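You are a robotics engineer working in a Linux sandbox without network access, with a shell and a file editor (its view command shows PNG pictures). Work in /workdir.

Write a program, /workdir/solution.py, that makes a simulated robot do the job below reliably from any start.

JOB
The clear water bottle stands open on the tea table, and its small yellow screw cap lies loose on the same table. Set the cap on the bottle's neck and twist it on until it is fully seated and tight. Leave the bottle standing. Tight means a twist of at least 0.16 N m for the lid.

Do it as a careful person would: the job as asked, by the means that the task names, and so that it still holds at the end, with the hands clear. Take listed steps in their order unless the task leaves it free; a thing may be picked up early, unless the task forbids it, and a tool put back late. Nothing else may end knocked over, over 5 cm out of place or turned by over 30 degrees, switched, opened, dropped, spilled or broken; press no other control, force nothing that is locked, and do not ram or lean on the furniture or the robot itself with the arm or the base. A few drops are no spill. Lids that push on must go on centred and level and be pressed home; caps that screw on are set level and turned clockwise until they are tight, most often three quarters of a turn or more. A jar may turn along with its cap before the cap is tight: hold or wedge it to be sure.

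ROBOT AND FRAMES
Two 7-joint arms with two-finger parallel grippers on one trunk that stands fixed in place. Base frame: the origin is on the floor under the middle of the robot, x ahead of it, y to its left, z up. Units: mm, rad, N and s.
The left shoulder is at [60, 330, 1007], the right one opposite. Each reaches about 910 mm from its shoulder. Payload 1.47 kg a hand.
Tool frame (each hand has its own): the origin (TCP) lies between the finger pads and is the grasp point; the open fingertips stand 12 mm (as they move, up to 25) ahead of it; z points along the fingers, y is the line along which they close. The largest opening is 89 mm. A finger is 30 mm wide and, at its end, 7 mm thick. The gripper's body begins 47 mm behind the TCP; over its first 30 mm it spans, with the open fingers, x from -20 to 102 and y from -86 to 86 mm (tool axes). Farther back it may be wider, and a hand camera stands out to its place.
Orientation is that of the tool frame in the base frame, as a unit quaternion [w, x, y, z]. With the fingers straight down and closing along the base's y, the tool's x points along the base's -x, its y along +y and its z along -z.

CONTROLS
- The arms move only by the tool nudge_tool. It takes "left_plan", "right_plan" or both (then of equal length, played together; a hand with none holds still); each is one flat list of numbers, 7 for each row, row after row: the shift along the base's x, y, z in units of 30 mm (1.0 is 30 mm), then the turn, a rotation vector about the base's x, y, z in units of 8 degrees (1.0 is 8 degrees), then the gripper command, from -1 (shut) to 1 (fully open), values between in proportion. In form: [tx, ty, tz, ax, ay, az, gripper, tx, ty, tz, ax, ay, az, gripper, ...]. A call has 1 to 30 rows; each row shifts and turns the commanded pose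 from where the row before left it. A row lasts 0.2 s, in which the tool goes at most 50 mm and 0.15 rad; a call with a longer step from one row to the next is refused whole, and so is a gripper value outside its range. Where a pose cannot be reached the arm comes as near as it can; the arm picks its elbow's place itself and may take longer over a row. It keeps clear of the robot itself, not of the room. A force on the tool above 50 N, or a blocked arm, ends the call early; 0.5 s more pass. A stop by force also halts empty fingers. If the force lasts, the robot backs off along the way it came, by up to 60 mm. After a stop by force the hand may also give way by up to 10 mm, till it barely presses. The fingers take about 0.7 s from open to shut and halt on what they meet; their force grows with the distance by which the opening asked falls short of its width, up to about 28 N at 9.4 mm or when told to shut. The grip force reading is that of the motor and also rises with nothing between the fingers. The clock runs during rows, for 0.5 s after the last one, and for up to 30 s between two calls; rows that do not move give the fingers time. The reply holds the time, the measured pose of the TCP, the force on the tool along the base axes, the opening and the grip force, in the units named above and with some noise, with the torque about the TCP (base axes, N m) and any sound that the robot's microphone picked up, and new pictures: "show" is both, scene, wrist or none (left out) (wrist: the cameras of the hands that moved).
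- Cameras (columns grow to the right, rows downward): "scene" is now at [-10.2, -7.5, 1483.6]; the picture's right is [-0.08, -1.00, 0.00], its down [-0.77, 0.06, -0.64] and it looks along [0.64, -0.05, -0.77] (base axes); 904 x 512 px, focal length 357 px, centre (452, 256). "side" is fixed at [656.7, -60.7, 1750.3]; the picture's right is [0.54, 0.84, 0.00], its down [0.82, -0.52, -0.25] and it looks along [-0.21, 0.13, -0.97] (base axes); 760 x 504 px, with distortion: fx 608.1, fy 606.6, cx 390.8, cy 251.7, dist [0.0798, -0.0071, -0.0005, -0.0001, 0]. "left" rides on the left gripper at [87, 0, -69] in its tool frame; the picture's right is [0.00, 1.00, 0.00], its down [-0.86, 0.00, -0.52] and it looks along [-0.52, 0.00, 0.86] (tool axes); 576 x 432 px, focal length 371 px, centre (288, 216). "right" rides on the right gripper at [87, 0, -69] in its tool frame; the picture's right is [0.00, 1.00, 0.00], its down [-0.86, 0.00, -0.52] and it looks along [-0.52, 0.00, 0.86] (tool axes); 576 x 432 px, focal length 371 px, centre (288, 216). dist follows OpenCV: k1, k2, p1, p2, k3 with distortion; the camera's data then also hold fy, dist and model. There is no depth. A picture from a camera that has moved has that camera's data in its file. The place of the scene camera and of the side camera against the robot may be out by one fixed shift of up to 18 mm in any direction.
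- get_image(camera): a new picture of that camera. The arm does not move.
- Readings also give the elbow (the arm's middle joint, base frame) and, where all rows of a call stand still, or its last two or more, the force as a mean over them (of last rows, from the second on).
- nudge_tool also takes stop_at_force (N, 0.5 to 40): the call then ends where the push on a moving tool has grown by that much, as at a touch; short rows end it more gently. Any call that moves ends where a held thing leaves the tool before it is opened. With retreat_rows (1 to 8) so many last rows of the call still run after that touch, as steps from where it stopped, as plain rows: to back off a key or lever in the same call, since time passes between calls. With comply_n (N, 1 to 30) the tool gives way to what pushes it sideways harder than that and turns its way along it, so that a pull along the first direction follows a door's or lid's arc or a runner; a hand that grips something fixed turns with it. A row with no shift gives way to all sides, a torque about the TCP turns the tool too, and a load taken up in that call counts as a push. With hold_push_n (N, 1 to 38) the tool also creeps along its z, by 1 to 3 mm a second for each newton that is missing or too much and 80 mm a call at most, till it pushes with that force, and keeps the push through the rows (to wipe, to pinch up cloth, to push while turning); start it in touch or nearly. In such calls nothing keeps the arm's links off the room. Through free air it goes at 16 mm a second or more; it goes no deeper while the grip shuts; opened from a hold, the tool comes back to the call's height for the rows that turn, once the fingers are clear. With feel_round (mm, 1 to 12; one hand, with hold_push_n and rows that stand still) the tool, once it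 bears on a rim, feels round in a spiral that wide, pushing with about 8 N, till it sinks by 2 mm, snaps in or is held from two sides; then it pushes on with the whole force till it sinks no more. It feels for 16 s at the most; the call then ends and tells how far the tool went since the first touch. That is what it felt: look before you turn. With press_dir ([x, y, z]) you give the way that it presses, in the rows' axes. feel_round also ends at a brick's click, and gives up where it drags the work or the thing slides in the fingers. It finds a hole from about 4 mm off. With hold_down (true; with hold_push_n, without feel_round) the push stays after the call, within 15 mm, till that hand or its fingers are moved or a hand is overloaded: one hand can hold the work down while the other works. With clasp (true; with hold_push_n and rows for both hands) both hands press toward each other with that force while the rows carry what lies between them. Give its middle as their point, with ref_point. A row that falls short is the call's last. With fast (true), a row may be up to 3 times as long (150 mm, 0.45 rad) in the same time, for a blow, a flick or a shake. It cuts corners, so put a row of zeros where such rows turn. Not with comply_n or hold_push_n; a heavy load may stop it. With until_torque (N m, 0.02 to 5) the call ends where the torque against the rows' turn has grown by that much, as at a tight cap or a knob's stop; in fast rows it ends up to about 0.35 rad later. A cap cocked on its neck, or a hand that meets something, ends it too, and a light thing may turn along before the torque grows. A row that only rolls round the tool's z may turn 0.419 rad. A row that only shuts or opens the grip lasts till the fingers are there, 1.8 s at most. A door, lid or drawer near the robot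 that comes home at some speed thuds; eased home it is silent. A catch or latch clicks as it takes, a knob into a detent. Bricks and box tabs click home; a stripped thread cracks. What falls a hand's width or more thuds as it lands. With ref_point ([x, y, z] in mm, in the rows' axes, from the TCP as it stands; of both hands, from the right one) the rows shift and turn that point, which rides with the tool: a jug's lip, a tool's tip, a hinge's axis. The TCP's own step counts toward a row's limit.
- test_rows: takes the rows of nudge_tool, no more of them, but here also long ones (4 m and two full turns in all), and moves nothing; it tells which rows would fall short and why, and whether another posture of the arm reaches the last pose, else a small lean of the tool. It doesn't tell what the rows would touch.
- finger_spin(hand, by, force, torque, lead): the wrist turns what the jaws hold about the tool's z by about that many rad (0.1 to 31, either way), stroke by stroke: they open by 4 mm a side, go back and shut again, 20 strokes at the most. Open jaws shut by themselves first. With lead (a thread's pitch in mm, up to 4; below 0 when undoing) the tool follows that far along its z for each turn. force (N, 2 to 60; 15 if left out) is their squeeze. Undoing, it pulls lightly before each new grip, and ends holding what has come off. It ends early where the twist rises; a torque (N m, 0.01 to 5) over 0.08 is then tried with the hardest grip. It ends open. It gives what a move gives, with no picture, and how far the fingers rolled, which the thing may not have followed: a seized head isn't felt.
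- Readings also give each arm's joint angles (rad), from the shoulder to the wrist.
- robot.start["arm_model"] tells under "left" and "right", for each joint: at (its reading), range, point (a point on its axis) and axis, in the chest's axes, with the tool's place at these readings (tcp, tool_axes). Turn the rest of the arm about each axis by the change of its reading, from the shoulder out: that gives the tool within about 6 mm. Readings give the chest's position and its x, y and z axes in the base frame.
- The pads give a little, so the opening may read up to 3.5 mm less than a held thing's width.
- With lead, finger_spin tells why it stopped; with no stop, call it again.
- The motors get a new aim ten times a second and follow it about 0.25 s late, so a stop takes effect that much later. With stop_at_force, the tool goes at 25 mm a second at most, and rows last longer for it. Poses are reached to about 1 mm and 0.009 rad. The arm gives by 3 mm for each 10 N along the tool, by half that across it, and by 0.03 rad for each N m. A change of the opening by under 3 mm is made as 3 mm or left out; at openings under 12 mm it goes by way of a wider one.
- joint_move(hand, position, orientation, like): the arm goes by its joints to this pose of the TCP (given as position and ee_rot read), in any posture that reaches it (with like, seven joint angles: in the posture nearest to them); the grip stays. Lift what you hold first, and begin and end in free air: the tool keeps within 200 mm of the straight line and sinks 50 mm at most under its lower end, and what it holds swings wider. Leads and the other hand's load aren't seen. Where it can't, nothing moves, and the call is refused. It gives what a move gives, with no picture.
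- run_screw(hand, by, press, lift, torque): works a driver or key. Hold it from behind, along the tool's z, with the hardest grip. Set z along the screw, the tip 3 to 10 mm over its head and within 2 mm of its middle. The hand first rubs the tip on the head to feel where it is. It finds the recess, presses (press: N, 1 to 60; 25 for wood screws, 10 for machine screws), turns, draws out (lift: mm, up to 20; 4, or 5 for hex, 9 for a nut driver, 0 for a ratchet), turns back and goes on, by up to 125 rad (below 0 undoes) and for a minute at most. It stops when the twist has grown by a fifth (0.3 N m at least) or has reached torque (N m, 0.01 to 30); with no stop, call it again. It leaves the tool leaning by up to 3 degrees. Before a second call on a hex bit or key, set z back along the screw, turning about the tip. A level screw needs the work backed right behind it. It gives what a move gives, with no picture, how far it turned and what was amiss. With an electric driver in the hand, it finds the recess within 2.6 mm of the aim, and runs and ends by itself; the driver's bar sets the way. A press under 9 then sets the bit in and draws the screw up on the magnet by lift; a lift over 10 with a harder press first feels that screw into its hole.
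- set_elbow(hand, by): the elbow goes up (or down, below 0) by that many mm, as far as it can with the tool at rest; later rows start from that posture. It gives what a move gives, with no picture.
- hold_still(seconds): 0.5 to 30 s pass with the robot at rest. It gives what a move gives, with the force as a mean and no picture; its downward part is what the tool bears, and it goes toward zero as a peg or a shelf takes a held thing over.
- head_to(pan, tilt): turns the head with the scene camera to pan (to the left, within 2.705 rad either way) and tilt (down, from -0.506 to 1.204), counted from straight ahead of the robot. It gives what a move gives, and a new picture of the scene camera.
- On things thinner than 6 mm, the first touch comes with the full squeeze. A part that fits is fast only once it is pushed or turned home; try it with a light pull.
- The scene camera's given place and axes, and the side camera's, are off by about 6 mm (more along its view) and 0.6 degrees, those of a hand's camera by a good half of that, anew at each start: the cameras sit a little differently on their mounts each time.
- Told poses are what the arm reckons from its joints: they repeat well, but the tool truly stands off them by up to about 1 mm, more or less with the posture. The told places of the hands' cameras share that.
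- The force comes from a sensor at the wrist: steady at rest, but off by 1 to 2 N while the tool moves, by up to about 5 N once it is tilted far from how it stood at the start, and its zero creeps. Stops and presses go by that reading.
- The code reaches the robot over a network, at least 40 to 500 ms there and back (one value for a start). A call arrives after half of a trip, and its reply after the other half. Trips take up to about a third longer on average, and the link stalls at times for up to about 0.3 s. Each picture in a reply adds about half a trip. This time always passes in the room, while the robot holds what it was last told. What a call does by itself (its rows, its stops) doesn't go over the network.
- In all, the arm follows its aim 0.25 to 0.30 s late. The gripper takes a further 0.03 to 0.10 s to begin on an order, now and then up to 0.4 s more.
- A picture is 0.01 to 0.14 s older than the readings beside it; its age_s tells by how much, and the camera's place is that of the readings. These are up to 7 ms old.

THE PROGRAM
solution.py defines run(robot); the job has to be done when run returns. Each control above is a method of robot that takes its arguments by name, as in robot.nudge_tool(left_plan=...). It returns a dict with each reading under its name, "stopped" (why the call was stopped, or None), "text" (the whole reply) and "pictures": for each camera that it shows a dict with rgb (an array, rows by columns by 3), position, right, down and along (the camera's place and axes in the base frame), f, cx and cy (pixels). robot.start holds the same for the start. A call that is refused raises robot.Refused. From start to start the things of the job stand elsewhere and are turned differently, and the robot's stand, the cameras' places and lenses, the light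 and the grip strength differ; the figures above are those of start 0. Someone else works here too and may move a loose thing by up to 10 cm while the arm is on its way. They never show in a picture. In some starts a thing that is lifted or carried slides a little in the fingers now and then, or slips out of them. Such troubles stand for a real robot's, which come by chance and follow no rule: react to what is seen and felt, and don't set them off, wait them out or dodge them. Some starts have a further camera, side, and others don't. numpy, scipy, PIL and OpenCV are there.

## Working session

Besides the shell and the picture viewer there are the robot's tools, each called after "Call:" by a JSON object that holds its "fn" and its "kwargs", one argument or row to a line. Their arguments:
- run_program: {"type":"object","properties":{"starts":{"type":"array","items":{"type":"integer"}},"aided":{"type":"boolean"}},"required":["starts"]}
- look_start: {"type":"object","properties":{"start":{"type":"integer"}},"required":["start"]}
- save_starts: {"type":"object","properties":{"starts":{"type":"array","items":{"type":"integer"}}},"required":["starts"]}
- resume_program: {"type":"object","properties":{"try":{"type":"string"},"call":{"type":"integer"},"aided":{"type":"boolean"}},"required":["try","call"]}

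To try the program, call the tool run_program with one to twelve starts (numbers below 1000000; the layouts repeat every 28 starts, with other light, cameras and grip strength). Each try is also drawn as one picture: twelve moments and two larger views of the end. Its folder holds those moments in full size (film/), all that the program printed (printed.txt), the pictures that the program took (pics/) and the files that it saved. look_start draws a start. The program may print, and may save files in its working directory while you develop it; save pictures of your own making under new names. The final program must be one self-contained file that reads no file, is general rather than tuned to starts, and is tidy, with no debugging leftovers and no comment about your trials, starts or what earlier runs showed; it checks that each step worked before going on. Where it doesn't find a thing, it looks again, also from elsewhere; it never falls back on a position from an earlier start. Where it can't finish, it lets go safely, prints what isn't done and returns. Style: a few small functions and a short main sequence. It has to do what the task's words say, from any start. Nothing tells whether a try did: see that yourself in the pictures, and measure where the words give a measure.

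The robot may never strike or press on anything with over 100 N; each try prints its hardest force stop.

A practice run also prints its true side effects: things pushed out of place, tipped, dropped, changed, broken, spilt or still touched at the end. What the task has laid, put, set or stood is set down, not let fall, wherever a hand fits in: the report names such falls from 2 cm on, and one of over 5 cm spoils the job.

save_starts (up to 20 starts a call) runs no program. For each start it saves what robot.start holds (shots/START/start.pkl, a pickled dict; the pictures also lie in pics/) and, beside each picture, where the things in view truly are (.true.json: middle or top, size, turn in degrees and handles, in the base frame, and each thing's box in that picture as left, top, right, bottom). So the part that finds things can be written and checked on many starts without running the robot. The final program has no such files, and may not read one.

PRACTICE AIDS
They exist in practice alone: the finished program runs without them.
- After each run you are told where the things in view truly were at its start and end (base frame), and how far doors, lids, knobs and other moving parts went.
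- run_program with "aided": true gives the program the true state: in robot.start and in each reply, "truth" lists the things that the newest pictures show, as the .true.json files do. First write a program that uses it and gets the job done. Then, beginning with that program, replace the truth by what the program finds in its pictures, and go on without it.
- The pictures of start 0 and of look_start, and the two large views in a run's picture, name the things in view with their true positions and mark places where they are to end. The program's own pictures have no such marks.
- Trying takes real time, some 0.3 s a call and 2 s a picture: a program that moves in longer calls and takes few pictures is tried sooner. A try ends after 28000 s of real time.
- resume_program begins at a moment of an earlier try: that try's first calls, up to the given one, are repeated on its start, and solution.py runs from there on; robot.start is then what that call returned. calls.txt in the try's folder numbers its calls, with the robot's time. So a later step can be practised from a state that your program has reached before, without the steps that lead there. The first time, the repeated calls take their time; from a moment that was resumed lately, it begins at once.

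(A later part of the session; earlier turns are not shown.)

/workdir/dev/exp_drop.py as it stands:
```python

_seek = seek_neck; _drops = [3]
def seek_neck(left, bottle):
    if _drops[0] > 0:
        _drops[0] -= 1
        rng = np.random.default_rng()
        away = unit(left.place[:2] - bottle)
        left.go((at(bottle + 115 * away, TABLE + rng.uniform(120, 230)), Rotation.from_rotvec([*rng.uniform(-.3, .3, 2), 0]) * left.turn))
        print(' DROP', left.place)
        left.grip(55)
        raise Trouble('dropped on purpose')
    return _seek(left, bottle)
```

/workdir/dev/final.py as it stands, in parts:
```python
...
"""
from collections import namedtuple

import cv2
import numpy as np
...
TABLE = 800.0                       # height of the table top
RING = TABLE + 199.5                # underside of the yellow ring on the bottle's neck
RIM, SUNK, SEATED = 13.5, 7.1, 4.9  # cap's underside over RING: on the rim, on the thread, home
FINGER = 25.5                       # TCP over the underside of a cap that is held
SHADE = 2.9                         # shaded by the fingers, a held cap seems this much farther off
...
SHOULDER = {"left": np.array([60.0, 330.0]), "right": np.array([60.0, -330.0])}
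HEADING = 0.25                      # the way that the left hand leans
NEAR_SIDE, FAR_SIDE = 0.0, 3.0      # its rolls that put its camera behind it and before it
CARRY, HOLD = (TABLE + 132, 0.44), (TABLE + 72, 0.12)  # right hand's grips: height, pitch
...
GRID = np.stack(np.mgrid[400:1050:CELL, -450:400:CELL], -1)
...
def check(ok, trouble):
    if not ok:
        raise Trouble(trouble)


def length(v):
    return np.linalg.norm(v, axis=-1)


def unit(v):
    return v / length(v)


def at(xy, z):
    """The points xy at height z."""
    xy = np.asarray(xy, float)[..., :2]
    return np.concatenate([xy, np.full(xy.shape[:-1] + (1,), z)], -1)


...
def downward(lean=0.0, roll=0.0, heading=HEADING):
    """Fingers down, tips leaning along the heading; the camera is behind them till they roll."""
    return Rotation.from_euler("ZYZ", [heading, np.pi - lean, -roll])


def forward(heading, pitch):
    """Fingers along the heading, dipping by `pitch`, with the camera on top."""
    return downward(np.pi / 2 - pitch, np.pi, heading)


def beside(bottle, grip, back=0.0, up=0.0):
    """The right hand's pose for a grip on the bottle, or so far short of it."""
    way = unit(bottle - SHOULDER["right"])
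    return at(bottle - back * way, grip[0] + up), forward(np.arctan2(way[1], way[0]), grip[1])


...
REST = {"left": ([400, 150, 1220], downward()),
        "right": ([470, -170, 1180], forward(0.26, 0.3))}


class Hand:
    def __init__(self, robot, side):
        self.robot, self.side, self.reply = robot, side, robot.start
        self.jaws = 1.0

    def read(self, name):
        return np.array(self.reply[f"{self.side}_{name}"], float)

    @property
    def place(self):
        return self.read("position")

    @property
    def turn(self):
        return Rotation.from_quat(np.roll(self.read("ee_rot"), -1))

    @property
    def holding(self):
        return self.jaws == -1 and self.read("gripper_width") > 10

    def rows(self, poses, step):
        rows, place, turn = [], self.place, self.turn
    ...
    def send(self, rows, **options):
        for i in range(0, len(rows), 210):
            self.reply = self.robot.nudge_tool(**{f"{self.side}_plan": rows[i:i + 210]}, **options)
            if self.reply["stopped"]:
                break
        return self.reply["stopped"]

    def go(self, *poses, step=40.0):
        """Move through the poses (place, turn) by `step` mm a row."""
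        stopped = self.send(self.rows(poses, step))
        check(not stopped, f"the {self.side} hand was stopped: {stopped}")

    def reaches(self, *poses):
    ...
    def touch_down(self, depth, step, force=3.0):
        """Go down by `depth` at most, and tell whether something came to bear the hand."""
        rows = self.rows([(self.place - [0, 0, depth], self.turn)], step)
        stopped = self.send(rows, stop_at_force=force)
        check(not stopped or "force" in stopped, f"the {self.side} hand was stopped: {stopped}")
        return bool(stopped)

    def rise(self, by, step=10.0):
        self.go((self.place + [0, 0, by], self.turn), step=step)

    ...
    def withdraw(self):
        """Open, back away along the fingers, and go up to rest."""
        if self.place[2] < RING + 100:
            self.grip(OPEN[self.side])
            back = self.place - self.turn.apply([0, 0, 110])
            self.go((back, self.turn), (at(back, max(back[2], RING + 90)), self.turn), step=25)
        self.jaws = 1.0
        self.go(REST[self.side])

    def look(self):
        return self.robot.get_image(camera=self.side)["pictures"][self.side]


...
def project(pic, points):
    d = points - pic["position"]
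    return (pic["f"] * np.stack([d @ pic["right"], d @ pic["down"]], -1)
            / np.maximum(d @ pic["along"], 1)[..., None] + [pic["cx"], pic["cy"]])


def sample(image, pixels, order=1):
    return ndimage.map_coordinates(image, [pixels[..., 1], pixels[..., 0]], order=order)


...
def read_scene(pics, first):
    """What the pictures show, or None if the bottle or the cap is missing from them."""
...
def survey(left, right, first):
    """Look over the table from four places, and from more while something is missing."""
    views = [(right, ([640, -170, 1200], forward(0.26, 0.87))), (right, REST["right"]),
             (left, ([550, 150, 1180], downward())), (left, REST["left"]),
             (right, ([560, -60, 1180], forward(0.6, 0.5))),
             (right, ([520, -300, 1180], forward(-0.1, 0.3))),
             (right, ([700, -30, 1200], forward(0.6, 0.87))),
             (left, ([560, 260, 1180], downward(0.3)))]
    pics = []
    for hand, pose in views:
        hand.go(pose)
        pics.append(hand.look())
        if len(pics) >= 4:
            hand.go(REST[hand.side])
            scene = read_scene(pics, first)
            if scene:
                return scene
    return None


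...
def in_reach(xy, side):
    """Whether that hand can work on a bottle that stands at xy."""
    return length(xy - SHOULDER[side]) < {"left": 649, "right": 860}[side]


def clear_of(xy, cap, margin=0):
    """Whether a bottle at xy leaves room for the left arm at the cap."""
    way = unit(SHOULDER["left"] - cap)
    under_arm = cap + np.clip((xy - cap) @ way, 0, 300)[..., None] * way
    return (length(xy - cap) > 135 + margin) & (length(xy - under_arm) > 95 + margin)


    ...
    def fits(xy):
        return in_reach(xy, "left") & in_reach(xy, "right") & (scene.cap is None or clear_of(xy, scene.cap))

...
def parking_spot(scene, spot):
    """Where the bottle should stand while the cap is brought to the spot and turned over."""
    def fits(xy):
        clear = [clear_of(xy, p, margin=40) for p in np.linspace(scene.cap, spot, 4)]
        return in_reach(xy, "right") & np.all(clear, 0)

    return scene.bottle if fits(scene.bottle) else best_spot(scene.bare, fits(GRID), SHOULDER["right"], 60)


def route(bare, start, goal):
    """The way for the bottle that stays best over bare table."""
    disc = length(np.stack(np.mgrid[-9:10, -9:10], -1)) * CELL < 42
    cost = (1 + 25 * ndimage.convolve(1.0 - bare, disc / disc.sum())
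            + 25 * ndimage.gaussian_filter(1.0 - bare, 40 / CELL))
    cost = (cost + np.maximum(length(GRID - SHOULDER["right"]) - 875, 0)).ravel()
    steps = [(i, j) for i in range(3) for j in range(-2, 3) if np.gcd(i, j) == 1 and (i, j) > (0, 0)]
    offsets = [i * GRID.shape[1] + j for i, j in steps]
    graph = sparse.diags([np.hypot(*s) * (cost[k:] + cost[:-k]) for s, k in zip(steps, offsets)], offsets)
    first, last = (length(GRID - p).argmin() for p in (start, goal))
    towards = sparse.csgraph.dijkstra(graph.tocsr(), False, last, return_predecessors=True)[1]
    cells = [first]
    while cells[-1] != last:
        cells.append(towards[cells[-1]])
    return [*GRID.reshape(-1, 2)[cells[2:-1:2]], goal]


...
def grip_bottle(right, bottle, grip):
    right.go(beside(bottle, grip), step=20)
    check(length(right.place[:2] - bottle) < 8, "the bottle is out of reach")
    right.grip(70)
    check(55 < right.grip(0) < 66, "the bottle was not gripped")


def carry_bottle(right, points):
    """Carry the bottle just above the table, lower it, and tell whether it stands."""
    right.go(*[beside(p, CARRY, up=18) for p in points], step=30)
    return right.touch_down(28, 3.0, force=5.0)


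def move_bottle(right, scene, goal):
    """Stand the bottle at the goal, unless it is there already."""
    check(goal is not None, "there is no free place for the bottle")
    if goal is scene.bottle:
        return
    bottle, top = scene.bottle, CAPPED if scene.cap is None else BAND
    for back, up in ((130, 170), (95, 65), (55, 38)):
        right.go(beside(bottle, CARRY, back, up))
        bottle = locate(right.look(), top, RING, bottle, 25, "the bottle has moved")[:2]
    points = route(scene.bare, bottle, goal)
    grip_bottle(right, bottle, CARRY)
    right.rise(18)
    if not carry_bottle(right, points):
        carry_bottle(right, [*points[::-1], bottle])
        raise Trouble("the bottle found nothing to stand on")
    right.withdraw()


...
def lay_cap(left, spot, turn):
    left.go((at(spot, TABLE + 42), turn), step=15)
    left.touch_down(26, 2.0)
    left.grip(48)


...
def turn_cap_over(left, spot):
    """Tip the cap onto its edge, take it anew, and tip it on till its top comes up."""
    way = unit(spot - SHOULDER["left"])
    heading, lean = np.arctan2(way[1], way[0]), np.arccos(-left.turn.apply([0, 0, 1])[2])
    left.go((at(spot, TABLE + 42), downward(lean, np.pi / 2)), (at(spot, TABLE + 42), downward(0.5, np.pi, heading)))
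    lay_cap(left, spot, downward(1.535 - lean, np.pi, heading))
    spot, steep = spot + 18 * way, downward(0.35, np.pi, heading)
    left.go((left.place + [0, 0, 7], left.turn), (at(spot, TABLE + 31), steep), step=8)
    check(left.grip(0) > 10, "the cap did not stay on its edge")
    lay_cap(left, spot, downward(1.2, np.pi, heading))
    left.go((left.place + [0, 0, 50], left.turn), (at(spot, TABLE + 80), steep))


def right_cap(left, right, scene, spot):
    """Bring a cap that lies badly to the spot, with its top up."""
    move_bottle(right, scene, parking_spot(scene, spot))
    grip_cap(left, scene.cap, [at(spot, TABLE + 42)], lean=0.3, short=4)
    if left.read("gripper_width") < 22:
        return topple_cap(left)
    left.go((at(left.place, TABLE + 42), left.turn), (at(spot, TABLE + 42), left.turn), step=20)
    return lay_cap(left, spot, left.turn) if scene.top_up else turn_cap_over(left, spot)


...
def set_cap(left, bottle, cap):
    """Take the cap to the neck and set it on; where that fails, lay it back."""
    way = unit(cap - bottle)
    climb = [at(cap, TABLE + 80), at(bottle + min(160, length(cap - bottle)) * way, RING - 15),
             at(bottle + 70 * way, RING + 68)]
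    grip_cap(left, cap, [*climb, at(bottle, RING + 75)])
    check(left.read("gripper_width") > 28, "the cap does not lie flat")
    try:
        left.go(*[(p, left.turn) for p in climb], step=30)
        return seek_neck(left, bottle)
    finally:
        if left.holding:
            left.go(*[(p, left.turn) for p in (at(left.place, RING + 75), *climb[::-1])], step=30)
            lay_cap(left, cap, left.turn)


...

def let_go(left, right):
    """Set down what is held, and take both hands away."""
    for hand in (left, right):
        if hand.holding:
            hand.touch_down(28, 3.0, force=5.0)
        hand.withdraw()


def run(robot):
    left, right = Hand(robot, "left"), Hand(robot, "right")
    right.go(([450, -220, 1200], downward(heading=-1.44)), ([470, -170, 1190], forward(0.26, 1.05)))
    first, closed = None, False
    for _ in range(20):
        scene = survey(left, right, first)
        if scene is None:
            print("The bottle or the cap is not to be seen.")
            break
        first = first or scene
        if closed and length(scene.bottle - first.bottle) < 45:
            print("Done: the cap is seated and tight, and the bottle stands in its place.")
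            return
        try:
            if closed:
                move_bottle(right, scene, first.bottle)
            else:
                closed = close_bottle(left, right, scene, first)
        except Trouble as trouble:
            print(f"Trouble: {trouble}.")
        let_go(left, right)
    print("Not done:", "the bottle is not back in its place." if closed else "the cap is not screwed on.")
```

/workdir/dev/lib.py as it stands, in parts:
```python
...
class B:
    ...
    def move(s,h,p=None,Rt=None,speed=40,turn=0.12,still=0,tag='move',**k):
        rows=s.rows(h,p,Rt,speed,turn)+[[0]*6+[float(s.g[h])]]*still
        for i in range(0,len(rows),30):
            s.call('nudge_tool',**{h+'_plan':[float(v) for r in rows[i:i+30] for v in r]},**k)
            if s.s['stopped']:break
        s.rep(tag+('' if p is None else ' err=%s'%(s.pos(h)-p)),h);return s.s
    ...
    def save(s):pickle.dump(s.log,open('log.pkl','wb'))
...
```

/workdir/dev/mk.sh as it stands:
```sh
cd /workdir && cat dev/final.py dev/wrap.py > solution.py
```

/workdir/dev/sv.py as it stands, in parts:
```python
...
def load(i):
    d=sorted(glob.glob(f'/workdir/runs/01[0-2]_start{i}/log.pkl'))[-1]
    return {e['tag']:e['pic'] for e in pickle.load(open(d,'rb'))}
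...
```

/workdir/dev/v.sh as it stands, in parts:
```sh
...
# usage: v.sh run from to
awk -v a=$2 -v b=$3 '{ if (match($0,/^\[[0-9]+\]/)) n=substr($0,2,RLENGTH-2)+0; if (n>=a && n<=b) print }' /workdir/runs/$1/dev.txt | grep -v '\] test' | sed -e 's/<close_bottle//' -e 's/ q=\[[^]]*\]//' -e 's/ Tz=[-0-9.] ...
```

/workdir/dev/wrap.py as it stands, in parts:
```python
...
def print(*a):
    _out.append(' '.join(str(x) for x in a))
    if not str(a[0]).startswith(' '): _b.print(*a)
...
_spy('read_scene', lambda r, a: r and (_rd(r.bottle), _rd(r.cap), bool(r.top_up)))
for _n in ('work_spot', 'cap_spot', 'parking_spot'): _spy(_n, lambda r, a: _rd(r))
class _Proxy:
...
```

```bash
cd /workdir; for r in 26 0 20 5 13 22; do echo == $r; grep -E "grip_bottle|carry_bottle|rise<move_bottle|Trouble" runs/018_start$r/dev.txt | sed -e 's/<close_bottle//' -e 's/ q=\[[^]]*\]//' | cut -c1-210 | head -14; done
```

```text
== 26
[17] t=34 r go<grip_bottle<move_bottle p=[633.8, -190.7, 931.4] F=[0.5, -0.3, -0.2] Tz=0.07 w=88.7  
[18] t=36 r grip<grip_bottle<move_bottle p=[633.7, -191.0, 931.2] F=[0.6, -0.6, -0.4] Tz=0.09 w=70.0  
[19] t=37 r grip<grip_bottle<move_bottle p=[633.8, -190.9, 931.8] F=[0.3, 0.8, 0.1] Tz=0.1 w=60.5  
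[20] t=39 r go<rise<move_bottle p=[634.6, -191.1, 950.2] F=[-0.2, -1.9, 2.1] Tz=0.09 w=59.9  
[21] t=45 r go<carry_bottle<move_bottle p=[629.9, 196.0, 950.3] F=[1.5, -1.2, 3.1] Tz=0.07 w=59.9  
[22] t=46 r touch_down<carry_bottle<move_bottle p=[630.3, 196.2, 950.3] F=[1.3, -1.1, 0.8] Tz=0.09 w=59.9 stopped in row 4 (right hand): the force on the tool changed by as much as was asked; the commanded pose
Trouble: dropped on purpose.
[56] t=107 r go<grip_bottle<move_bottle p=[632.4, 193.1, 932.5] F=[0.2, -0.5, -0.4] Tz=0.07 w=88.7  
[57] t=108 r grip<grip_bottle<move_bottle p=[632.8, 193.3, 932.3] F=[0.1, -0.4, -0.5] Tz=0.05 w=69.7  
[58] t=110 r grip<grip_bottle<move_bottle p=[632.6, 193.7, 932.9] F=[-0.8, -0.3, 1.9] Tz=0.05 w=59.6  
[59] t=111 r go<rise<move_bottle p=[632.5, 192.9, 949.6] F=[0.1, -0.2, -5.0] Tz=0.04 w=59.6  
[60] t=114 r go<carry_bottle<move_bottle p=[629.7, 45.5, 950.2] F=[0.2, 0.5, -2.4] Tz=0.08 w=60.5  
[61] t=115 r touch_down<carry_bottle<move_bottle p=[629.9, 45.6, 950.1] F=[0.5, 0.2, -2.3] Tz=0.05 w=60.8 stopped in row 3 (right hand): the force on the tool changed by as much as was asked; the commanded pose
Trouble: dropped on purpose.
== 0
[17] t=34 r go<grip_bottle<move_bottle p=[705.2, -49.1, 931.9] F=[0.1, 0.3, 1.1] Tz=-0.01 w=88.8  
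[18] t=36 r grip<grip_bottle<move_bottle p=[705.2, -47.9, 931.8] F=[0.2, 0.4, 0.9] Tz=-0.02 w=70.0  
[19] t=38 r grip<grip_bottle<move_bottle p=[705.4, -48.7, 932.3] F=[-0.7, 0.0, 2.7] Tz=-0.06 w=60.1  
[20] t=39 r go<rise<move_bottle p=[706.0, -48.7, 950.2] F=[1.6, 0.5, 0.8] Tz=-0.04 w=61.2  
[21] t=43 r go<carry_bottle<move_bottle p=[629.3, 205.7, 950.7] F=[1.2, -0.1, 4.0] Tz=-0.04 w=60.1  
[22] t=44 r touch_down<carry_bottle<move_bottle p=[629.1, 205.6, 950.6] F=[1.0, -0.1, 3.1] Tz=-0.01 w=60.1 stopped in row 4 (right hand): the force on the tool changed by as much as was asked; the commanded pos
Trouble: dropped on purpose.
[56] t=101 r go<grip_bottle<move_bottle p=[627.8, 206.5, 932.4] F=[0.5, 0.5, 0.9] Tz=0.01 w=88.8  
[57] t=102 r grip<grip_bottle<move_bottle p=[627.8, 206.4, 932.4] F=[0.6, 0.7, 0.9] Tz=0.01 w=69.6  
[58] t=104 r grip<grip_bottle<move_bottle p=[628.3, 206.1, 932.6] F=[0.8, -0.2, 2.7] Tz=0.02 w=60.1  
[59] t=105 r go<rise<move_bottle p=[627.3, 206.3, 949.2] F=[0.6, 1.0, -3.4] Tz=-0.03 w=59.6  
[60] t=106 r go<carry_bottle<move_bottle p=[615.1, 216.8, 954.9] F=[-0.3, 2.2, 3.2] Tz=0.03 w=60.1  
[61] t=107 r touch_down<carry_bottle<move_bottle p=[614.8, 216.3, 954.8] F=[-0.2, 1.8, 1.0] Tz=-0.04 w=60.1 stopped in row 4 (right hand): the force on the tool changed by as much as was asked; the commanded po
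Trouble: dropped on purpose.
== 20
[17] t=39 r go<grip_bottle<move_bottle p=[717.2, 131.8, 932.0] F=[-0.4, -0.8, -0.8] Tz=0.05 w=88.7  
[18] t=40 r grip<grip_bottle<move_bottle p=[717.0, 132.0, 932.1] F=[-0.5, -0.8, -0.3] Tz=0.04 w=69.9  
[19] t=42 r grip<grip_bottle<move_bottle p=[716.7, 132.2, 932.4] F=[-1.1, -0.6, -0.6] Tz=0.02 w=61.5  
[20] t=44 r go<rise<move_bottle p=[717.1, 133.3, 950.8] F=[-0.5, -0.8, -4.7] Tz=0.05 w=61.2  
[21] t=45 r go<carry_bottle<move_bottle p=[684.8, 199.2, 949.5] F=[-0.4, -1.0, -4.9] Tz=0.05 w=61.2  
[22] t=48 r touch_down<carry_bottle<move_bottle p=[684.9, 199.8, 932.7] F=[-0.4, -0.3, -2.7] Tz=0.0 w=61.2 stopped in row 10 (right hand): the force on the tool changed by as much as was asked; the commanded po
Trouble: dropped on purpose.
[59] t=115 r go<grip_bottle<move_bottle<right_cap p=[685.6, 199.4, 931.9] F=[-0.6, -0.5, -0.7] Tz=-0.01 w=88.7  
[60] t=117 r grip<grip_bottle<move_bottle<right_cap p=[685.7, 199.5, 931.9] F=[-0.7, -0.8, -0.7] Tz=0.02 w=69.9  
[61] t=118 r grip<grip_bottle<move_bottle<right_cap p=[685.6, 199.4, 932.2] F=[-1.1, -1.0, -0.6] Tz=0.01 w=61.2  
[62] t=119 r go<rise<move_bottle<right_cap p=[684.8, 199.3, 949.2] F=[-0.4, -0.6, -4.8] Tz=0.01 w=61.2  
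[63] t=126 r go<carry_bottle<move_bottle<right_cap p=[690.0, -199.8, 950.4] F=[-0.2, -0.6, -4.9] Tz=0.07 w=61.2  
[64] t=128 r touch_down<carry_bottle<move_bottle<right_cap p=[691.2, -200.0, 933.1] F=[-0.1, -0.3, -3.4] Tz=0.03 w=61.2 stopped in row 9 (right hand): the force on the tool changed by as much as was asked; the 
Trouble: the cap did not stay on its edge.
== 5
[17] t=36 r go<grip_bottle<move_bottle p=[814.7, -121.6, 932.1] F=[2.1, -1.3, 0.5] Tz=0.22 w=88.9  
[18] t=38 r grip<grip_bottle<move_bottle p=[814.4, -122.6, 931.8] F=[2.6, -1.4, 0.5] Tz=0.23 w=69.9  
[19] t=40 r grip<grip_bottle<move_bottle p=[814.2, -122.4, 932.5] F=[1.9, -0.6, 3.0] Tz=0.21 w=61.6  
[20] t=41 r go<rise<move_bottle p=[815.4, -125.0, 950.5] F=[3.4, -2.9, 0.9] Tz=0.25 w=62.9  
[21] t=48 r go<carry_bottle<move_bottle p=[554.3, 217.3, 950.1] F=[2.6, -2.0, 4.1] Tz=0.27 w=61.6  
[22] t=49 r go<carry_bottle<move_bottle p=[529.3, 242.7, 950.0] F=[2.4, -2.4, 4.3] Tz=0.24 w=61.6  
[23] t=50 r touch_down<carry_bottle<move_bottle p=[529.2, 243.0, 950.0] F=[2.8, -1.8, 3.0] Tz=0.21 w=61.6 stopped in row 3 (right hand): the force on the tool changed by as much as was asked; the commanded pose
Trouble: dropped on purpose.
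[57] t=117 r go<grip_bottle<move_bottle<right_cap p=[531.8, 242.0, 933.0] F=[1.6, -1.5, 1.7] Tz=0.25 w=88.9  
[58] t=118 r grip<grip_bottle<move_bottle<right_cap p=[532.1, 242.3, 932.3] F=[2.0, -1.5, 1.6] Tz=0.29 w=69.9  
[59] t=120 r grip<grip_bottle<move_bottle<right_cap p=[531.5, 242.6, 932.8] F=[0.2, -1.4, 4.1] Tz=0.27 w=61.6  
[60] t=121 r go<rise<move_bottle<right_cap p=[531.9, 241.6, 949.0] F=[1.6, -1.6, -2.7] Tz=0.26 w=61.6  
[61] t=128 r go<carry_bottle<move_bottle<right_cap p=[544.6, -159.8, 950.5] F=[2.6, -1.3, -3.4] Tz=0.23 w=61.6  
[62] t=131 r go<carry_bottle<move_bottle<right_cap p=[550.0, -269.0, 950.6] F=[2.4, -1.5, -4.5] Tz=0.2 w=61.6  
== 13
[17] t=38 r go<grip_bottle<move_bottle p=[757.4, -75.6, 932.1] F=[0.1, 0.0, -0.1] Tz=-0.03 w=88.9  
[18] t=39 r grip<grip_bottle<move_bottle p=[757.3, -75.8, 932.1] F=[0.1, -0.1, 0.1] Tz=-0.01 w=69.9  
[19] t=42 r grip<grip_bottle<move_bottle p=[757.8, -75.2, 932.4] F=[-1.0, -0.7, 0.2] Tz=-0.05 w=60.1  
[20] t=44 r go<rise<move_bottle p=[758.0, -74.7, 951.7] F=[-0.3, 0.7, 1.1] Tz=-0.04 w=60.1  
[21] t=49 r go<carry_bottle<move_bottle p=[682.5, 241.9, 951.6] F=[0.9, -1.7, 3.6] Tz=-0.04 w=59.5  
[22] t=51 r touch_down<carry_bottle<move_bottle p=[682.5, 241.8, 951.5] F=[-0.4, 0.3, 1.1] Tz=-0.04 w=59.5 stopped in row 4 (right hand): the force on the tool changed by as much as was asked; the commanded pos
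Trouble: dropped on purpose.
== 22
[17] t=40 r go<grip_bottle<move_bottle p=[791.7, -138.8, 932.8] F=[0.5, -0.4, 0.6] Tz=0.06 w=88.8  
[18] t=41 r grip<grip_bottle<move_bottle p=[791.6, -139.1, 932.7] F=[0.6, -0.5, 0.7] Tz=0.08 w=69.9  
[19] t=43 r grip<grip_bottle<move_bottle p=[791.2, -138.9, 933.6] F=[0.1, 1.1, 3.1] Tz=0.1 w=59.9  
[20] t=44 r go<rise<move_bottle p=[791.5, -138.2, 952.1] F=[-0.2, 0.4, 2.7] Tz=0.06 w=59.9  
[21] t=50 r go<carry_bottle<move_bottle p=[677.0, 141.6, 951.7] F=[1.4, -1.2, 4.5] Tz=0.03 w=59.7  
[22] t=51 r touch_down<carry_bottle<move_bottle p=[676.5, 142.2, 951.6] F=[0.9, -0.8, 1.4] Tz=0.06 w=59.7 stopped in row 4 (right hand): the force on the tool changed by as much as was asked; the commanded pose
Trouble: dropped on purpose.
```

```bash
cd /workdir; ls runs/018_start26; cat runs/018_start26/printed.txt | head -30; head -c 1500 runs/018_start26/calls.txt
```

```text
calls.txt
dev.txt
film
film.png
log.pkl
pics
printed.txt
solution.py
Trouble: dropped on purpose.
Trouble: dropped on purpose.
The bottle or the cap is not to be seen.
Not done: the cap is not screwed on.
1 5.4 s nudge_tool
2 7.8 s nudge_tool
3 7.9 s get_image
4 10.4 s nudge_tool
5 10.5 s get_image
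6 12.5 s nudge_tool
7 12.6 s get_image
8 14.8 s nudge_tool
9 14.9 s get_image
10 16.6 s nudge_tool
11 28.5 s nudge_tool
12 28.6 s get_image
13 30.2 s nudge_tool
14 30.3 s get_image
15 32.3 s nudge_tool
16 32.4 s get_image
17 34.1 s nudge_tool
18 35.6 s nudge_tool
19 37.0 s nudge_tool
20 38.8 s nudge_tool
21 44.8 s nudge_tool
22 46.1 s nudge_tool
23 47.8 s nudge_tool
24 50.2 s nudge_tool
25 53.4 s nudge_tool
26 53.5 s test_rows
27 55.1 s nudge_tool
28 58.5 s nudge_tool
29 58.6 s get_image
30 59.8 s nudge_tool
31 64.2 s nudge_tool
32 65.0 s nudge_tool
33 66.7 s nudge_tool
34 69.5 s nudge_tool
35 70.9 s nudge_tool
36 72.3 s nudge_tool
37 73.5 s nudge_tool
38 75.6 s nudge_tool
39 77.9 s nudge_tool
40 78.7 s nudge_tool
41 81.1 s nudge_tool
42 81.2 s get_image
43 83.7 s nudge_tool
44 83.8 s get_image
45 85.2 s nudge_tool
46 85.3 s get_image
47 87.6 s nudge_tool
48 87.7 s get_image
49 88.6 s nudge_tool
50 100.9 s nudge_tool
51 101.0 s get_image
52 103.3 s nudge_tool
53 103.4 s get_image
54 104.8 s nudge_tool
55 104.9 s get_image
56 106.7 s nudge_tool
57 108.1 s nudge_tool
58 109.5 s nudge_tool
59 110.7 s nudge_tool
60 113.7 s nudge_tool
61 114.9 s nudge_tool
62 116.3 s nudge_tool
63 119.5 s nudge_tool
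64 121.5 s nudge_tool
65 121.6 s test_rows
66 121.7 s test_rows
67 121.8 s test_rows
68 121.9 s test_rows
69 124.3 s nudge_tool
70 128.5 s nudge_tool
71 128.6 s get_image
72 130.1 s nudge_too
```

```bash
cd /workdir; cp dev/final.py dev/final_v3.py; cat dev/t12.py; python3 - <<'E'
import pickle, numpy as np
from PIL import Image
L=pickle.load(open('runs/018_start26/log.pkl','rb'))
ims=[l['pic']['rgb'] for l in L[-8:]]
print([(l['cam'],l['state'][l['cam']+'_position']) for l in L[-8:]])
Image.fromarray(np.vstack([np.hstack(ims[:4]),np.hstack(ims[4:])])).resize((1536,576)).save('dev/m.png')
E
```

```text
import sys,re;sys.path.insert(0,'/workdir/dev')
from t7 import *
# run_start:idx,idx ... crop round yellow
ims=[]
for a in sys.argv[1:]:
    d,idx=a.split(':');L=pickle.load(open(f'/workdir/runs/{d}/log.pkl','rb'))
    for i in (map(int,idx.split(',')) if idx[0].isdigit() else [i for i,e in enumerate(L) if idx in e['tag']]):
        im=L[i]['pic']['rgb'][...,::-1].copy();cv2.putText(im,f"{d} {i} {L[i]['tag'][5:16]}",(5,20),0,.6,(0,0,255),2);ims.append(im)
mont(ims,'/workdir/dev/m.png',4,480)Traceback (most recent call last):
  File "<stdin>", line 5, in <module>
KeyError: 'right_position'
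```

View /workdir/dev/m.png

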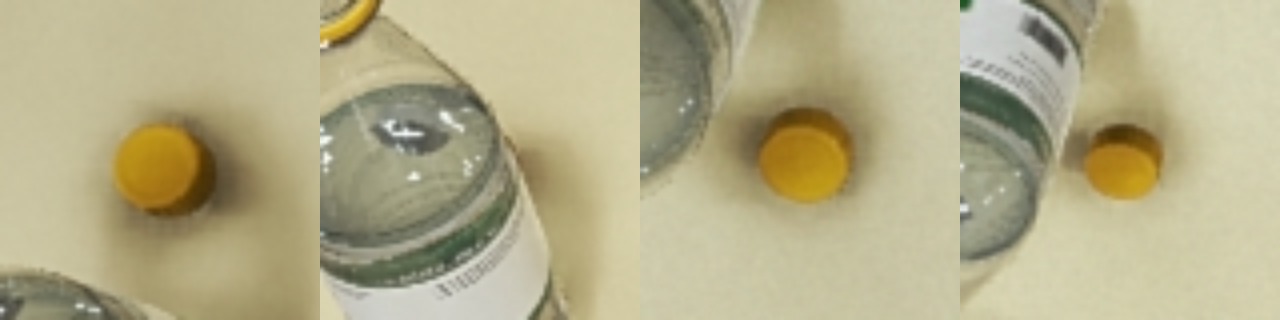

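```bash
cd /workdir; python3 - <<'E'
import pickle, numpy as np
from PIL import Image
L=pickle.load(open('runs/018_start26/log.pkl','rb'))
ims=[l['pic']['rgb'] for l in L[-8:]]
print([(l['cam'],np.round(l['pic']['position'])) for l in L[-8:]])
Image.fromarray(np.vstack([np.hstack(ims[:4]),np.hstack(ims[4:])])).resize((1536,576)).save('dev/m.png')
E
```

```text
[('right', array([ 661., -164., 1310.])), ('right', array([ 430., -181., 1282.])), ('left', array([ 467.,  130., 1250.])), ('left', array([ 315.,  129., 1289.])), ('right', array([ 545.,  -70., 1289.])), ('right', array([ 480., -296., 1284.])), ('right', array([ 718.,  -18., 1308.])), ('left', array([ 460.,  234., 1222.]))]
```

View /workdir/dev/m.png

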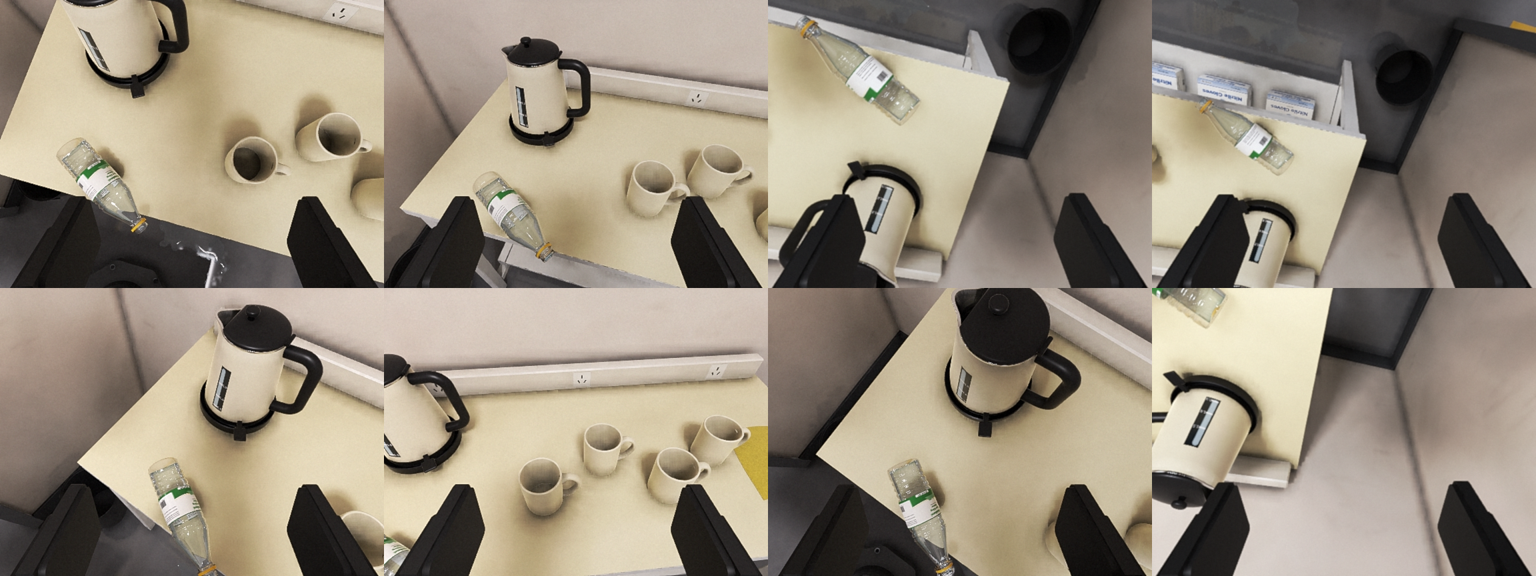

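```bash
cd /workdir; cat > dev/t22.py <<'E'
import sys; sys.path.insert(0,'/workdir/dev')
from final import *
def cam(pose):
    p,t=pose
    return dict(position=np.array(p)+t.apply([87,0,-69]),right=t.apply([0,1,0]),down=t.apply([-.857,0,-.515]),along=t.apply([-.515,0,.857]),f=371,cx=288,cy=216)
m=np.zeros((432,576),np.uint8); m[18:-18,18:-18]=1
cv2.fillPoly(m,[np.array([[75,280],[135,280],[165,360],[120,432],[0,432],[0,400]])],0)
cv2.fillPoly(m,[np.array([[501,280],[441,280],[411,360],[456,432],[576,432],[576,400]])],0)
def show(views):
    for z in (1000,800):
        print('z',z,' y=+350 .. -400')
        for x in range(950,440,-50):
            row=''
            for y in range(350,-425,-25):
                c=[sample(m,project(cam(v),np.array([[x,y,z]],float)),0)[0] for v in views]
                row+=str(sum(c[:4])) if sum(c[:4])>=2 else ('abcdefghi'[sum(c)-1] if sum(c) else '.')
            print(x,row)
V=[([640,-170,1200],forward(.26,.87)),REST['right'],([550,150,1180],downward()),REST['left'],([560,-60,1180],forward(.6,.5)),([520,-300,1180],forward(-.1,.3)),([700,-30,1200],forward(.6,.87)),([560,260,1180],downward(.3))]
if __name__=='__main__':
    show(V)
    V[5]=([480,-260,1200],forward(0,.7)); show(V)
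E
python3 dev/t22.py
```

```text
z 1000  y=+350 .. -400
950 bbbbbbbbbbbbddddddddbbbbbbbbbbb
900 bbbbbcccbc22dcdddddd222222222bb
850 bb2222222222d2222222222222222bb
800 cc222223344322223222222222222ba
750 c2233333334422232222222222222ba
700 cc2223333333333323222222222b2ba
650 cc222223333333333322222222bbbaa
600 2222222223333333222222222baabaa
550 b2222222223333232a222aaa..aaaaa
500 a222222222223baaaaaaa..........
450 aaa22aaaaaaaaaaaa..............
z 800  y=+350 .. -400
950 3333444444444322222333332222222
900 3344444444444433333334322222222
850 3344444444444443333344322222222
800 333444444444444334444332222222b
750 333344444444444444444332222bbbb
700 333334444444444444444332222bbaa
650 22333343334444444444432222bbbaa
600 222333333333444444444322222baaa
550 2222232333222234444332aaaaaaaa.
500 22222222322bc2ba222222aa.......
450 222babaaaaaaaaa2aaaaa..........
z 1000  y=+350 .. -400
950 bbbbbbbbbbbbddccccccaaaaaaaaaaa
900 bbbbbcccbc22dccccccc222222222aa
850 bb2222222222d2222222222222222aa
800 cc222223344322223222222222222ba
750 c2233333334422232222222222222ba
700 cc2223333333333323222222222b2ba
650 cc222223333333333322222222bbbaa
600 2222222223333333222222222baabaa
550 b2222222223333232b222bbbaaaaaaa
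500 a222222222223baabaaabaaaaaaaa..
450 aaa22aaaaaaaaaaaa....aaaaaaaa..
z 800  y=+350 .. -400
950 3333444444444322222333332222222
900 3344444444444433333334322222222
850 3344444444444443333344322222222
800 333444444444444334444332222222b
750 333344444444444444444332222bbbb
700 333334444444444444444332222bbaa
650 22333343334444444444432222bbbaa
600 222333333333444444444322222baaa
550 2222232333222234444332bbbbbbbba
500 22222222322cc2ba222222bbaaaaaaa
450 222babaaaaaaaaa2aabbbaaaaaaaaaa
```

```bash
cd /workdir; python3 - <<'E'
s=open('dev/final.py').read()
def rep(a,b):
    global s
    assert s.count(a)==1,(s.count(a),a)
    s=s.replace(a,b)
rep('''HEADING = 0.25                      # the way that the left hand leans
''','''HEADING, TIPPING = 0.25, -0.85      # the way that the left hand leans: as a rule, and to tip the cap
''')
rep('''        "right": ([470, -170, 1180], forward(0.26, 0.3))}
''','''        "right": ([470, -170, 1180], forward(0.26, 0.3))}
POSTURE = {"left": [0.7, -0.2, -0.2, 1.5, 0.0, 1.8, -2.4],
           "right": [0.1, -0.8, 0.2, 2.75, 0.0, -0.1, 0.0]}
''')
rep('''    @property
    def holding(self):''','''    @property
    def load(self):
        return -self.read("contact_force")[2]

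    @property
    def holding(self):''')
rep('''    def go(self, *poses, step=40.0):
        """Move through the poses (place, turn) by `step` mm a row."""
        stopped = self.send(self.rows(poses, step))
        check(not stopped, f"the {self.side} hand was stopped: {stopped}")
''','''    def move(self, *poses, step=40.0):
        """Move through the poses (place, turn) by `step` mm a row, and tell whether the hand arrived."""
        return not self.send(self.rows(poses, step)) and length(self.place - poses[-1][0]) < 8

    def go(self, *poses, step=40.0):
        check(self.move(*poses, step=step), f"the {self.side} hand did not get where it was sent")
''')
rep('''        stopped = self.send(rows, stop_at_force=force)
        check(not stopped or "force" in stopped, f"the {self.side} hand was stopped: {stopped}")
        return bool(stopped)
''','''        return "force" in str(self.send(rows, stop_at_force=force))
''')
rep('''            self.go((back, self.turn), (at(back, max(back[2], RING + 90)), self.turn), step=25)
        self.jaws = 1.0
        self.go(REST[self.side])
''','''            self.move((back, self.turn), (at(back, max(back[2], RING + 90)), self.turn), step=25)
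        self.jaws = 1.0
        self.rest()

    def rest(self):
        """Go to the resting pose, and there into a posture that leaves the joints room."""
        place, turn = REST[self.side]
        self.move((place, turn))
        if abs(self.read("joint angles") - POSTURE[self.side]).max() > 0.6:
            with suppress(self.robot.Refused):
                self.reply = self.robot.joint_move(hand=self.side, position=place, like=POSTURE[self.side],
                                                   orientation=np.roll(turn.as_quat(), 1).tolist())
''')
rep('''from collections import namedtuple
''','''from collections import namedtuple
from contextlib import suppress
''')
rep('> 0.88','> 0.81')
rep('''(right, ([520, -300, 1180], forward(-0.1, 0.3))),''','''(right, ([480, -260, 1200], forward(0.0, 0.7))),''')
rep('''        hand.go(pose)
        pics.append(hand.look())
        if len(pics) >= 4:
            hand.go(REST[hand.side])
            scene = read_scene(pics, first)
''','''        hand.move(pose)
        pics.append(hand.look())
        if len(pics) >= 4:
            hand.rest()
            scene = read_scene(pics, first)
''')
rep('''    return (length(xy - cap) > 135 + margin) & (length(xy - under_arm) > 95 + margin)
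''','''    camera = cap + downward().apply([100, 0, 0])[:2]
    return np.min([length(xy - cap) - 135, length(xy - under_arm) - 95, length(xy - camera) - 85], 0) > margin
''')
rep('''        return in_reach(xy, "right") & np.all(clear, 0)
''','''        return in_reach(xy, "right") & np.all(clear, 0) & (xy[..., 1] < spot[1])
''')
rep('''fits(GRID), SHOULDER["right"], 60)''','''fits(GRID), spot - [0, 250], 60)''')
rep('''def carry_bottle(right, points):
    """Carry the bottle just above the table, lower it, and tell whether it stands."""
    right.go(*[beside(p, CARRY, up=18) for p in points], step=30)
    return right.touch_down(28, 3.0, force=5.0)
''','''def carry_bottle(right, points, unloaded):
    """Carry the bottle just above the table, minding its weight; lower it, and tell whether it stands."""
    for point in points:
        right.go(beside(point, CARRY, up=18), step=12)
        check(right.load > unloaded + 2.3, "the bottle slid in the fingers")
    return right.touch_down(28, 3.0, force=5.0)
''')
rep('''    points = route(scene.bare, bottle, goal)
    grip_bottle(right, bottle, CARRY)
    right.rise(18)
    if not carry_bottle(right, points):
        carry_bottle(right, [*points[::-1], bottle])
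''','''    points, unloaded = route(scene.bare, bottle, goal), right.load
    grip_bottle(right, bottle, CARRY)
    if not carry_bottle(right, points, unloaded):
        carry_bottle(right, points[::-1], unloaded)
''')
rep('''    return [*GRID.reshape(-1, 2)[cells[2:-1:2]], goal]''','''    return [start, *GRID.reshape(-1, 2)[cells[2:-1:2]], goal]''')
rep('''    left.go((at(spot, TABLE + 42), turn), step=15)
    left.touch_down(26, 2.0)
''','''    left.move((at(spot, LOW), turn), step=15)
    left.touch_down(34, 2.0)
''')
rep('''    way = unit(spot - SHOULDER["left"])
    heading, lean = np.arctan2(way[1], way[0]), np.arccos(-left.turn.apply([0, 0, 1])[2])
    left.go((at(spot, TABLE + 42), downward(lean, np.pi / 2)), (at(spot, TABLE + 42), downward(0.5, np.pi, heading)))
    lay_cap(left, spot, downward(1.535 - lean, np.pi, heading))
    spot, steep = spot + 18 * way, downward(0.35, np.pi, heading)
''','''    lean, steep = np.arccos(-left.turn.apply([0, 0, 1])[2]), downward(0.35, np.pi, TIPPING)
    left.go((at(spot, LOW), downward(lean, np.pi / 2, 0.0)), (at(spot, LOW), steep))
    lay_cap(left, spot, downward(1.535 - lean, np.pi, TIPPING))
    spot = spot + 18 * np.array([np.cos(TIPPING), np.sin(TIPPING)])
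''')
rep('''    lay_cap(left, spot, downward(1.2, np.pi, heading))''','''    lay_cap(left, spot, downward(1.2, np.pi, TIPPING))''')
rep('''[at(spot, TABLE + 42)], lean=0.3, short=4)''','''[at(spot, LOW)], lean=0.3, short=8)''')
rep('''    left.go((at(left.place, TABLE + 42), left.turn), (at(spot, TABLE + 42), left.turn), step=20)''','''    left.go((at(left.place, LOW), left.turn), (at(spot, LOW), left.turn), step=20)''')
rep('''FINGER = 25.5 ''','''LOW = TABLE + 48                    # height at which the cap is moved about
FINGER = 25.5 ''')
rep('''            left.go(*[(p, left.turn) for p in (at(left.place, RING + 75), *climb[::-1])], step=30)''','''            left.move(*[(p, left.turn) for p in (at(left.place, RING + 75), *climb[::-1])], step=30)''')
rep('''hand.touch_down(28, 3.0, force=5.0)
        hand.withdraw()''','''hand.touch_down(34, 3.0, force=5.0)
        hand.withdraw()''')
rep('''    right.go(([450, -220, 1200]''','''    right.move(([450, -220, 1200]''')
rep('range(20)','range(40)')
open('dev/final.py','w').write(s)
E
sed -i 's/rng.uniform(120, 230)/rng.uniform(70, 130)/; s/_drops = \[3\]/_drops = [2]/' dev/exp_drop.py
sed -i "s/for _n in ('work_spot'/for _n in ('work_spot'/" dev/wrap.py
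grep -n "touch_down(44" -B3 -A4 dev/final.py; grep -h "grip<grip_cap<right_cap\|touch_down<grip_cap<right_cap" runs/018_*/dev.txt | cut -c1-150 | head -8; sh dev/mk.sh
```

```text
442-    left.go((entry, turn), (at(cap, TABLE + 80), turn))
443-    cap = locate(left.look(), CAP, TABLE, cap, 25, "the cap has moved")
444-    left.go((cap + [-short, 0, 62], turn), step=10)
445:    left.touch_down(44, 2.5)
446-    check(left.place[2] < TABLE + 31.5, "the fingers did not get down round the cap")
447-    left.rise(2.8)
448-    check(10 < left.grip(0) < 35, "the cap was not gripped")
449-
[145] t=256 l grip<grip_cap<right_cap<close_bottle p=[399.1, 150.2, 1220.3] F=[0.4, 0.3, -0.1] Tz=0.01 w=54.7 q=[0.8, -0.2, -0.2, 1.5, -0.1, 1.8, -2.4
[149] t=267 l touch_down<grip_cap<right_cap<close_bottle p=[771.6, 110.7, 824.9] F=[0.4, 0.8, 0.1] Tz=-0.02 w=54.7 q=[0.5, 1.0, -0.3, 1.1, 0.1, 0.8, -
[151] t=269 l grip<grip_cap<right_cap<close_bottle p=[771.5, 110.8, 827.9] F=[0.2, 0.6, -0.5] Tz=-0.01 w=30.8 q=[0.5, 1.0, -0.3, 1.1, 0.1, 0.8, -2.6] 
[170] t=314 l grip<grip_cap<right_cap<close_bottle p=[400.1, 150.1, 1220.0] F=[0.6, 0.1, -0.2] Tz=0.0 w=54.7 q=[2.1, -0.6, -1.0, 1.5, -0.6, 2.0, -1.9]
[174] t=322 l touch_down<grip_cap<right_cap<close_bottle p=[693.2, 37.3, 825.4] F=[0.1, 0.4, 0.0] Tz=0.01 w=55.2 q=[3.0, -1.1, -2.0, 1.3, -1.3, 1.2, -
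[176] t=325 l grip<grip_cap<right_cap<close_bottle p=[693.0, 37.6, 828.5] F=[0.4, 0.1, -0.5] Tz=0.01 w=31.6 q=[3.0, -1.1, -2.0, 1.3, -1.3, 1.2, -1.8] 
[193] t=358 l grip<grip_cap<right_cap<close_bottle p=[400.8, 149.8, 1219.6] F=[0.2, 0.5, -0.5] Tz=0.01 w=54.7 q=[2.3, -0.8, -0.9, 1.4, -0.7, 2.1, -1.8
[197] t=367 l touch_down<grip_cap<right_cap<close_bottle p=[687.9, 40.5, 824.9] F=[0.4, 0.5, 0.1] Tz=0.01 w=54.7 q=[2.9, -1.2, -1.9, 1.3, -1.5, 1.3, -
```

```bash
cd /workdir; python3 - <<'E'
s=open('dev/final.py').read()
def rep(a,b):
    global s
    assert s.count(a)==1,(s.count(a),a)
    s=s.replace(a,b)
rep('''forward(0.26, 0.87))), (right, REST["right"]),
             (left, ([550, 150, 1180], downward())), (left, REST["left"]),
''','''forward(0.26, 0.87))),
             (left, ([550, 150, 1180], downward())),
''')
rep('''    pics = []
    for hand, pose in views:
        hand.move(pose)
        pics.append(hand.look())
        if len(pics) >= 4:
            hand.rest()
            scene = read_scene(pics, first)
            if scene:
                return scene
''','''    pics = [right.look(), left.look()]
    for hand, pose in views:
        hand.move(pose)
        pics.append(hand.look())
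        hand.rest()
        scene = len(pics) >= 4 and read_scene(pics, first)
        if scene:
            return scene
''')
rep('''    for _ in range(40):
        scene = survey''','''    let_go(left, right)
    for _ in range(40):
        scene = survey''')
open('dev/final.py','w').write(s)
E
sh dev/mk.sh; python3 -c "import ast;ast.parse(open('solution.py').read())"
```

```text
(no output)
```

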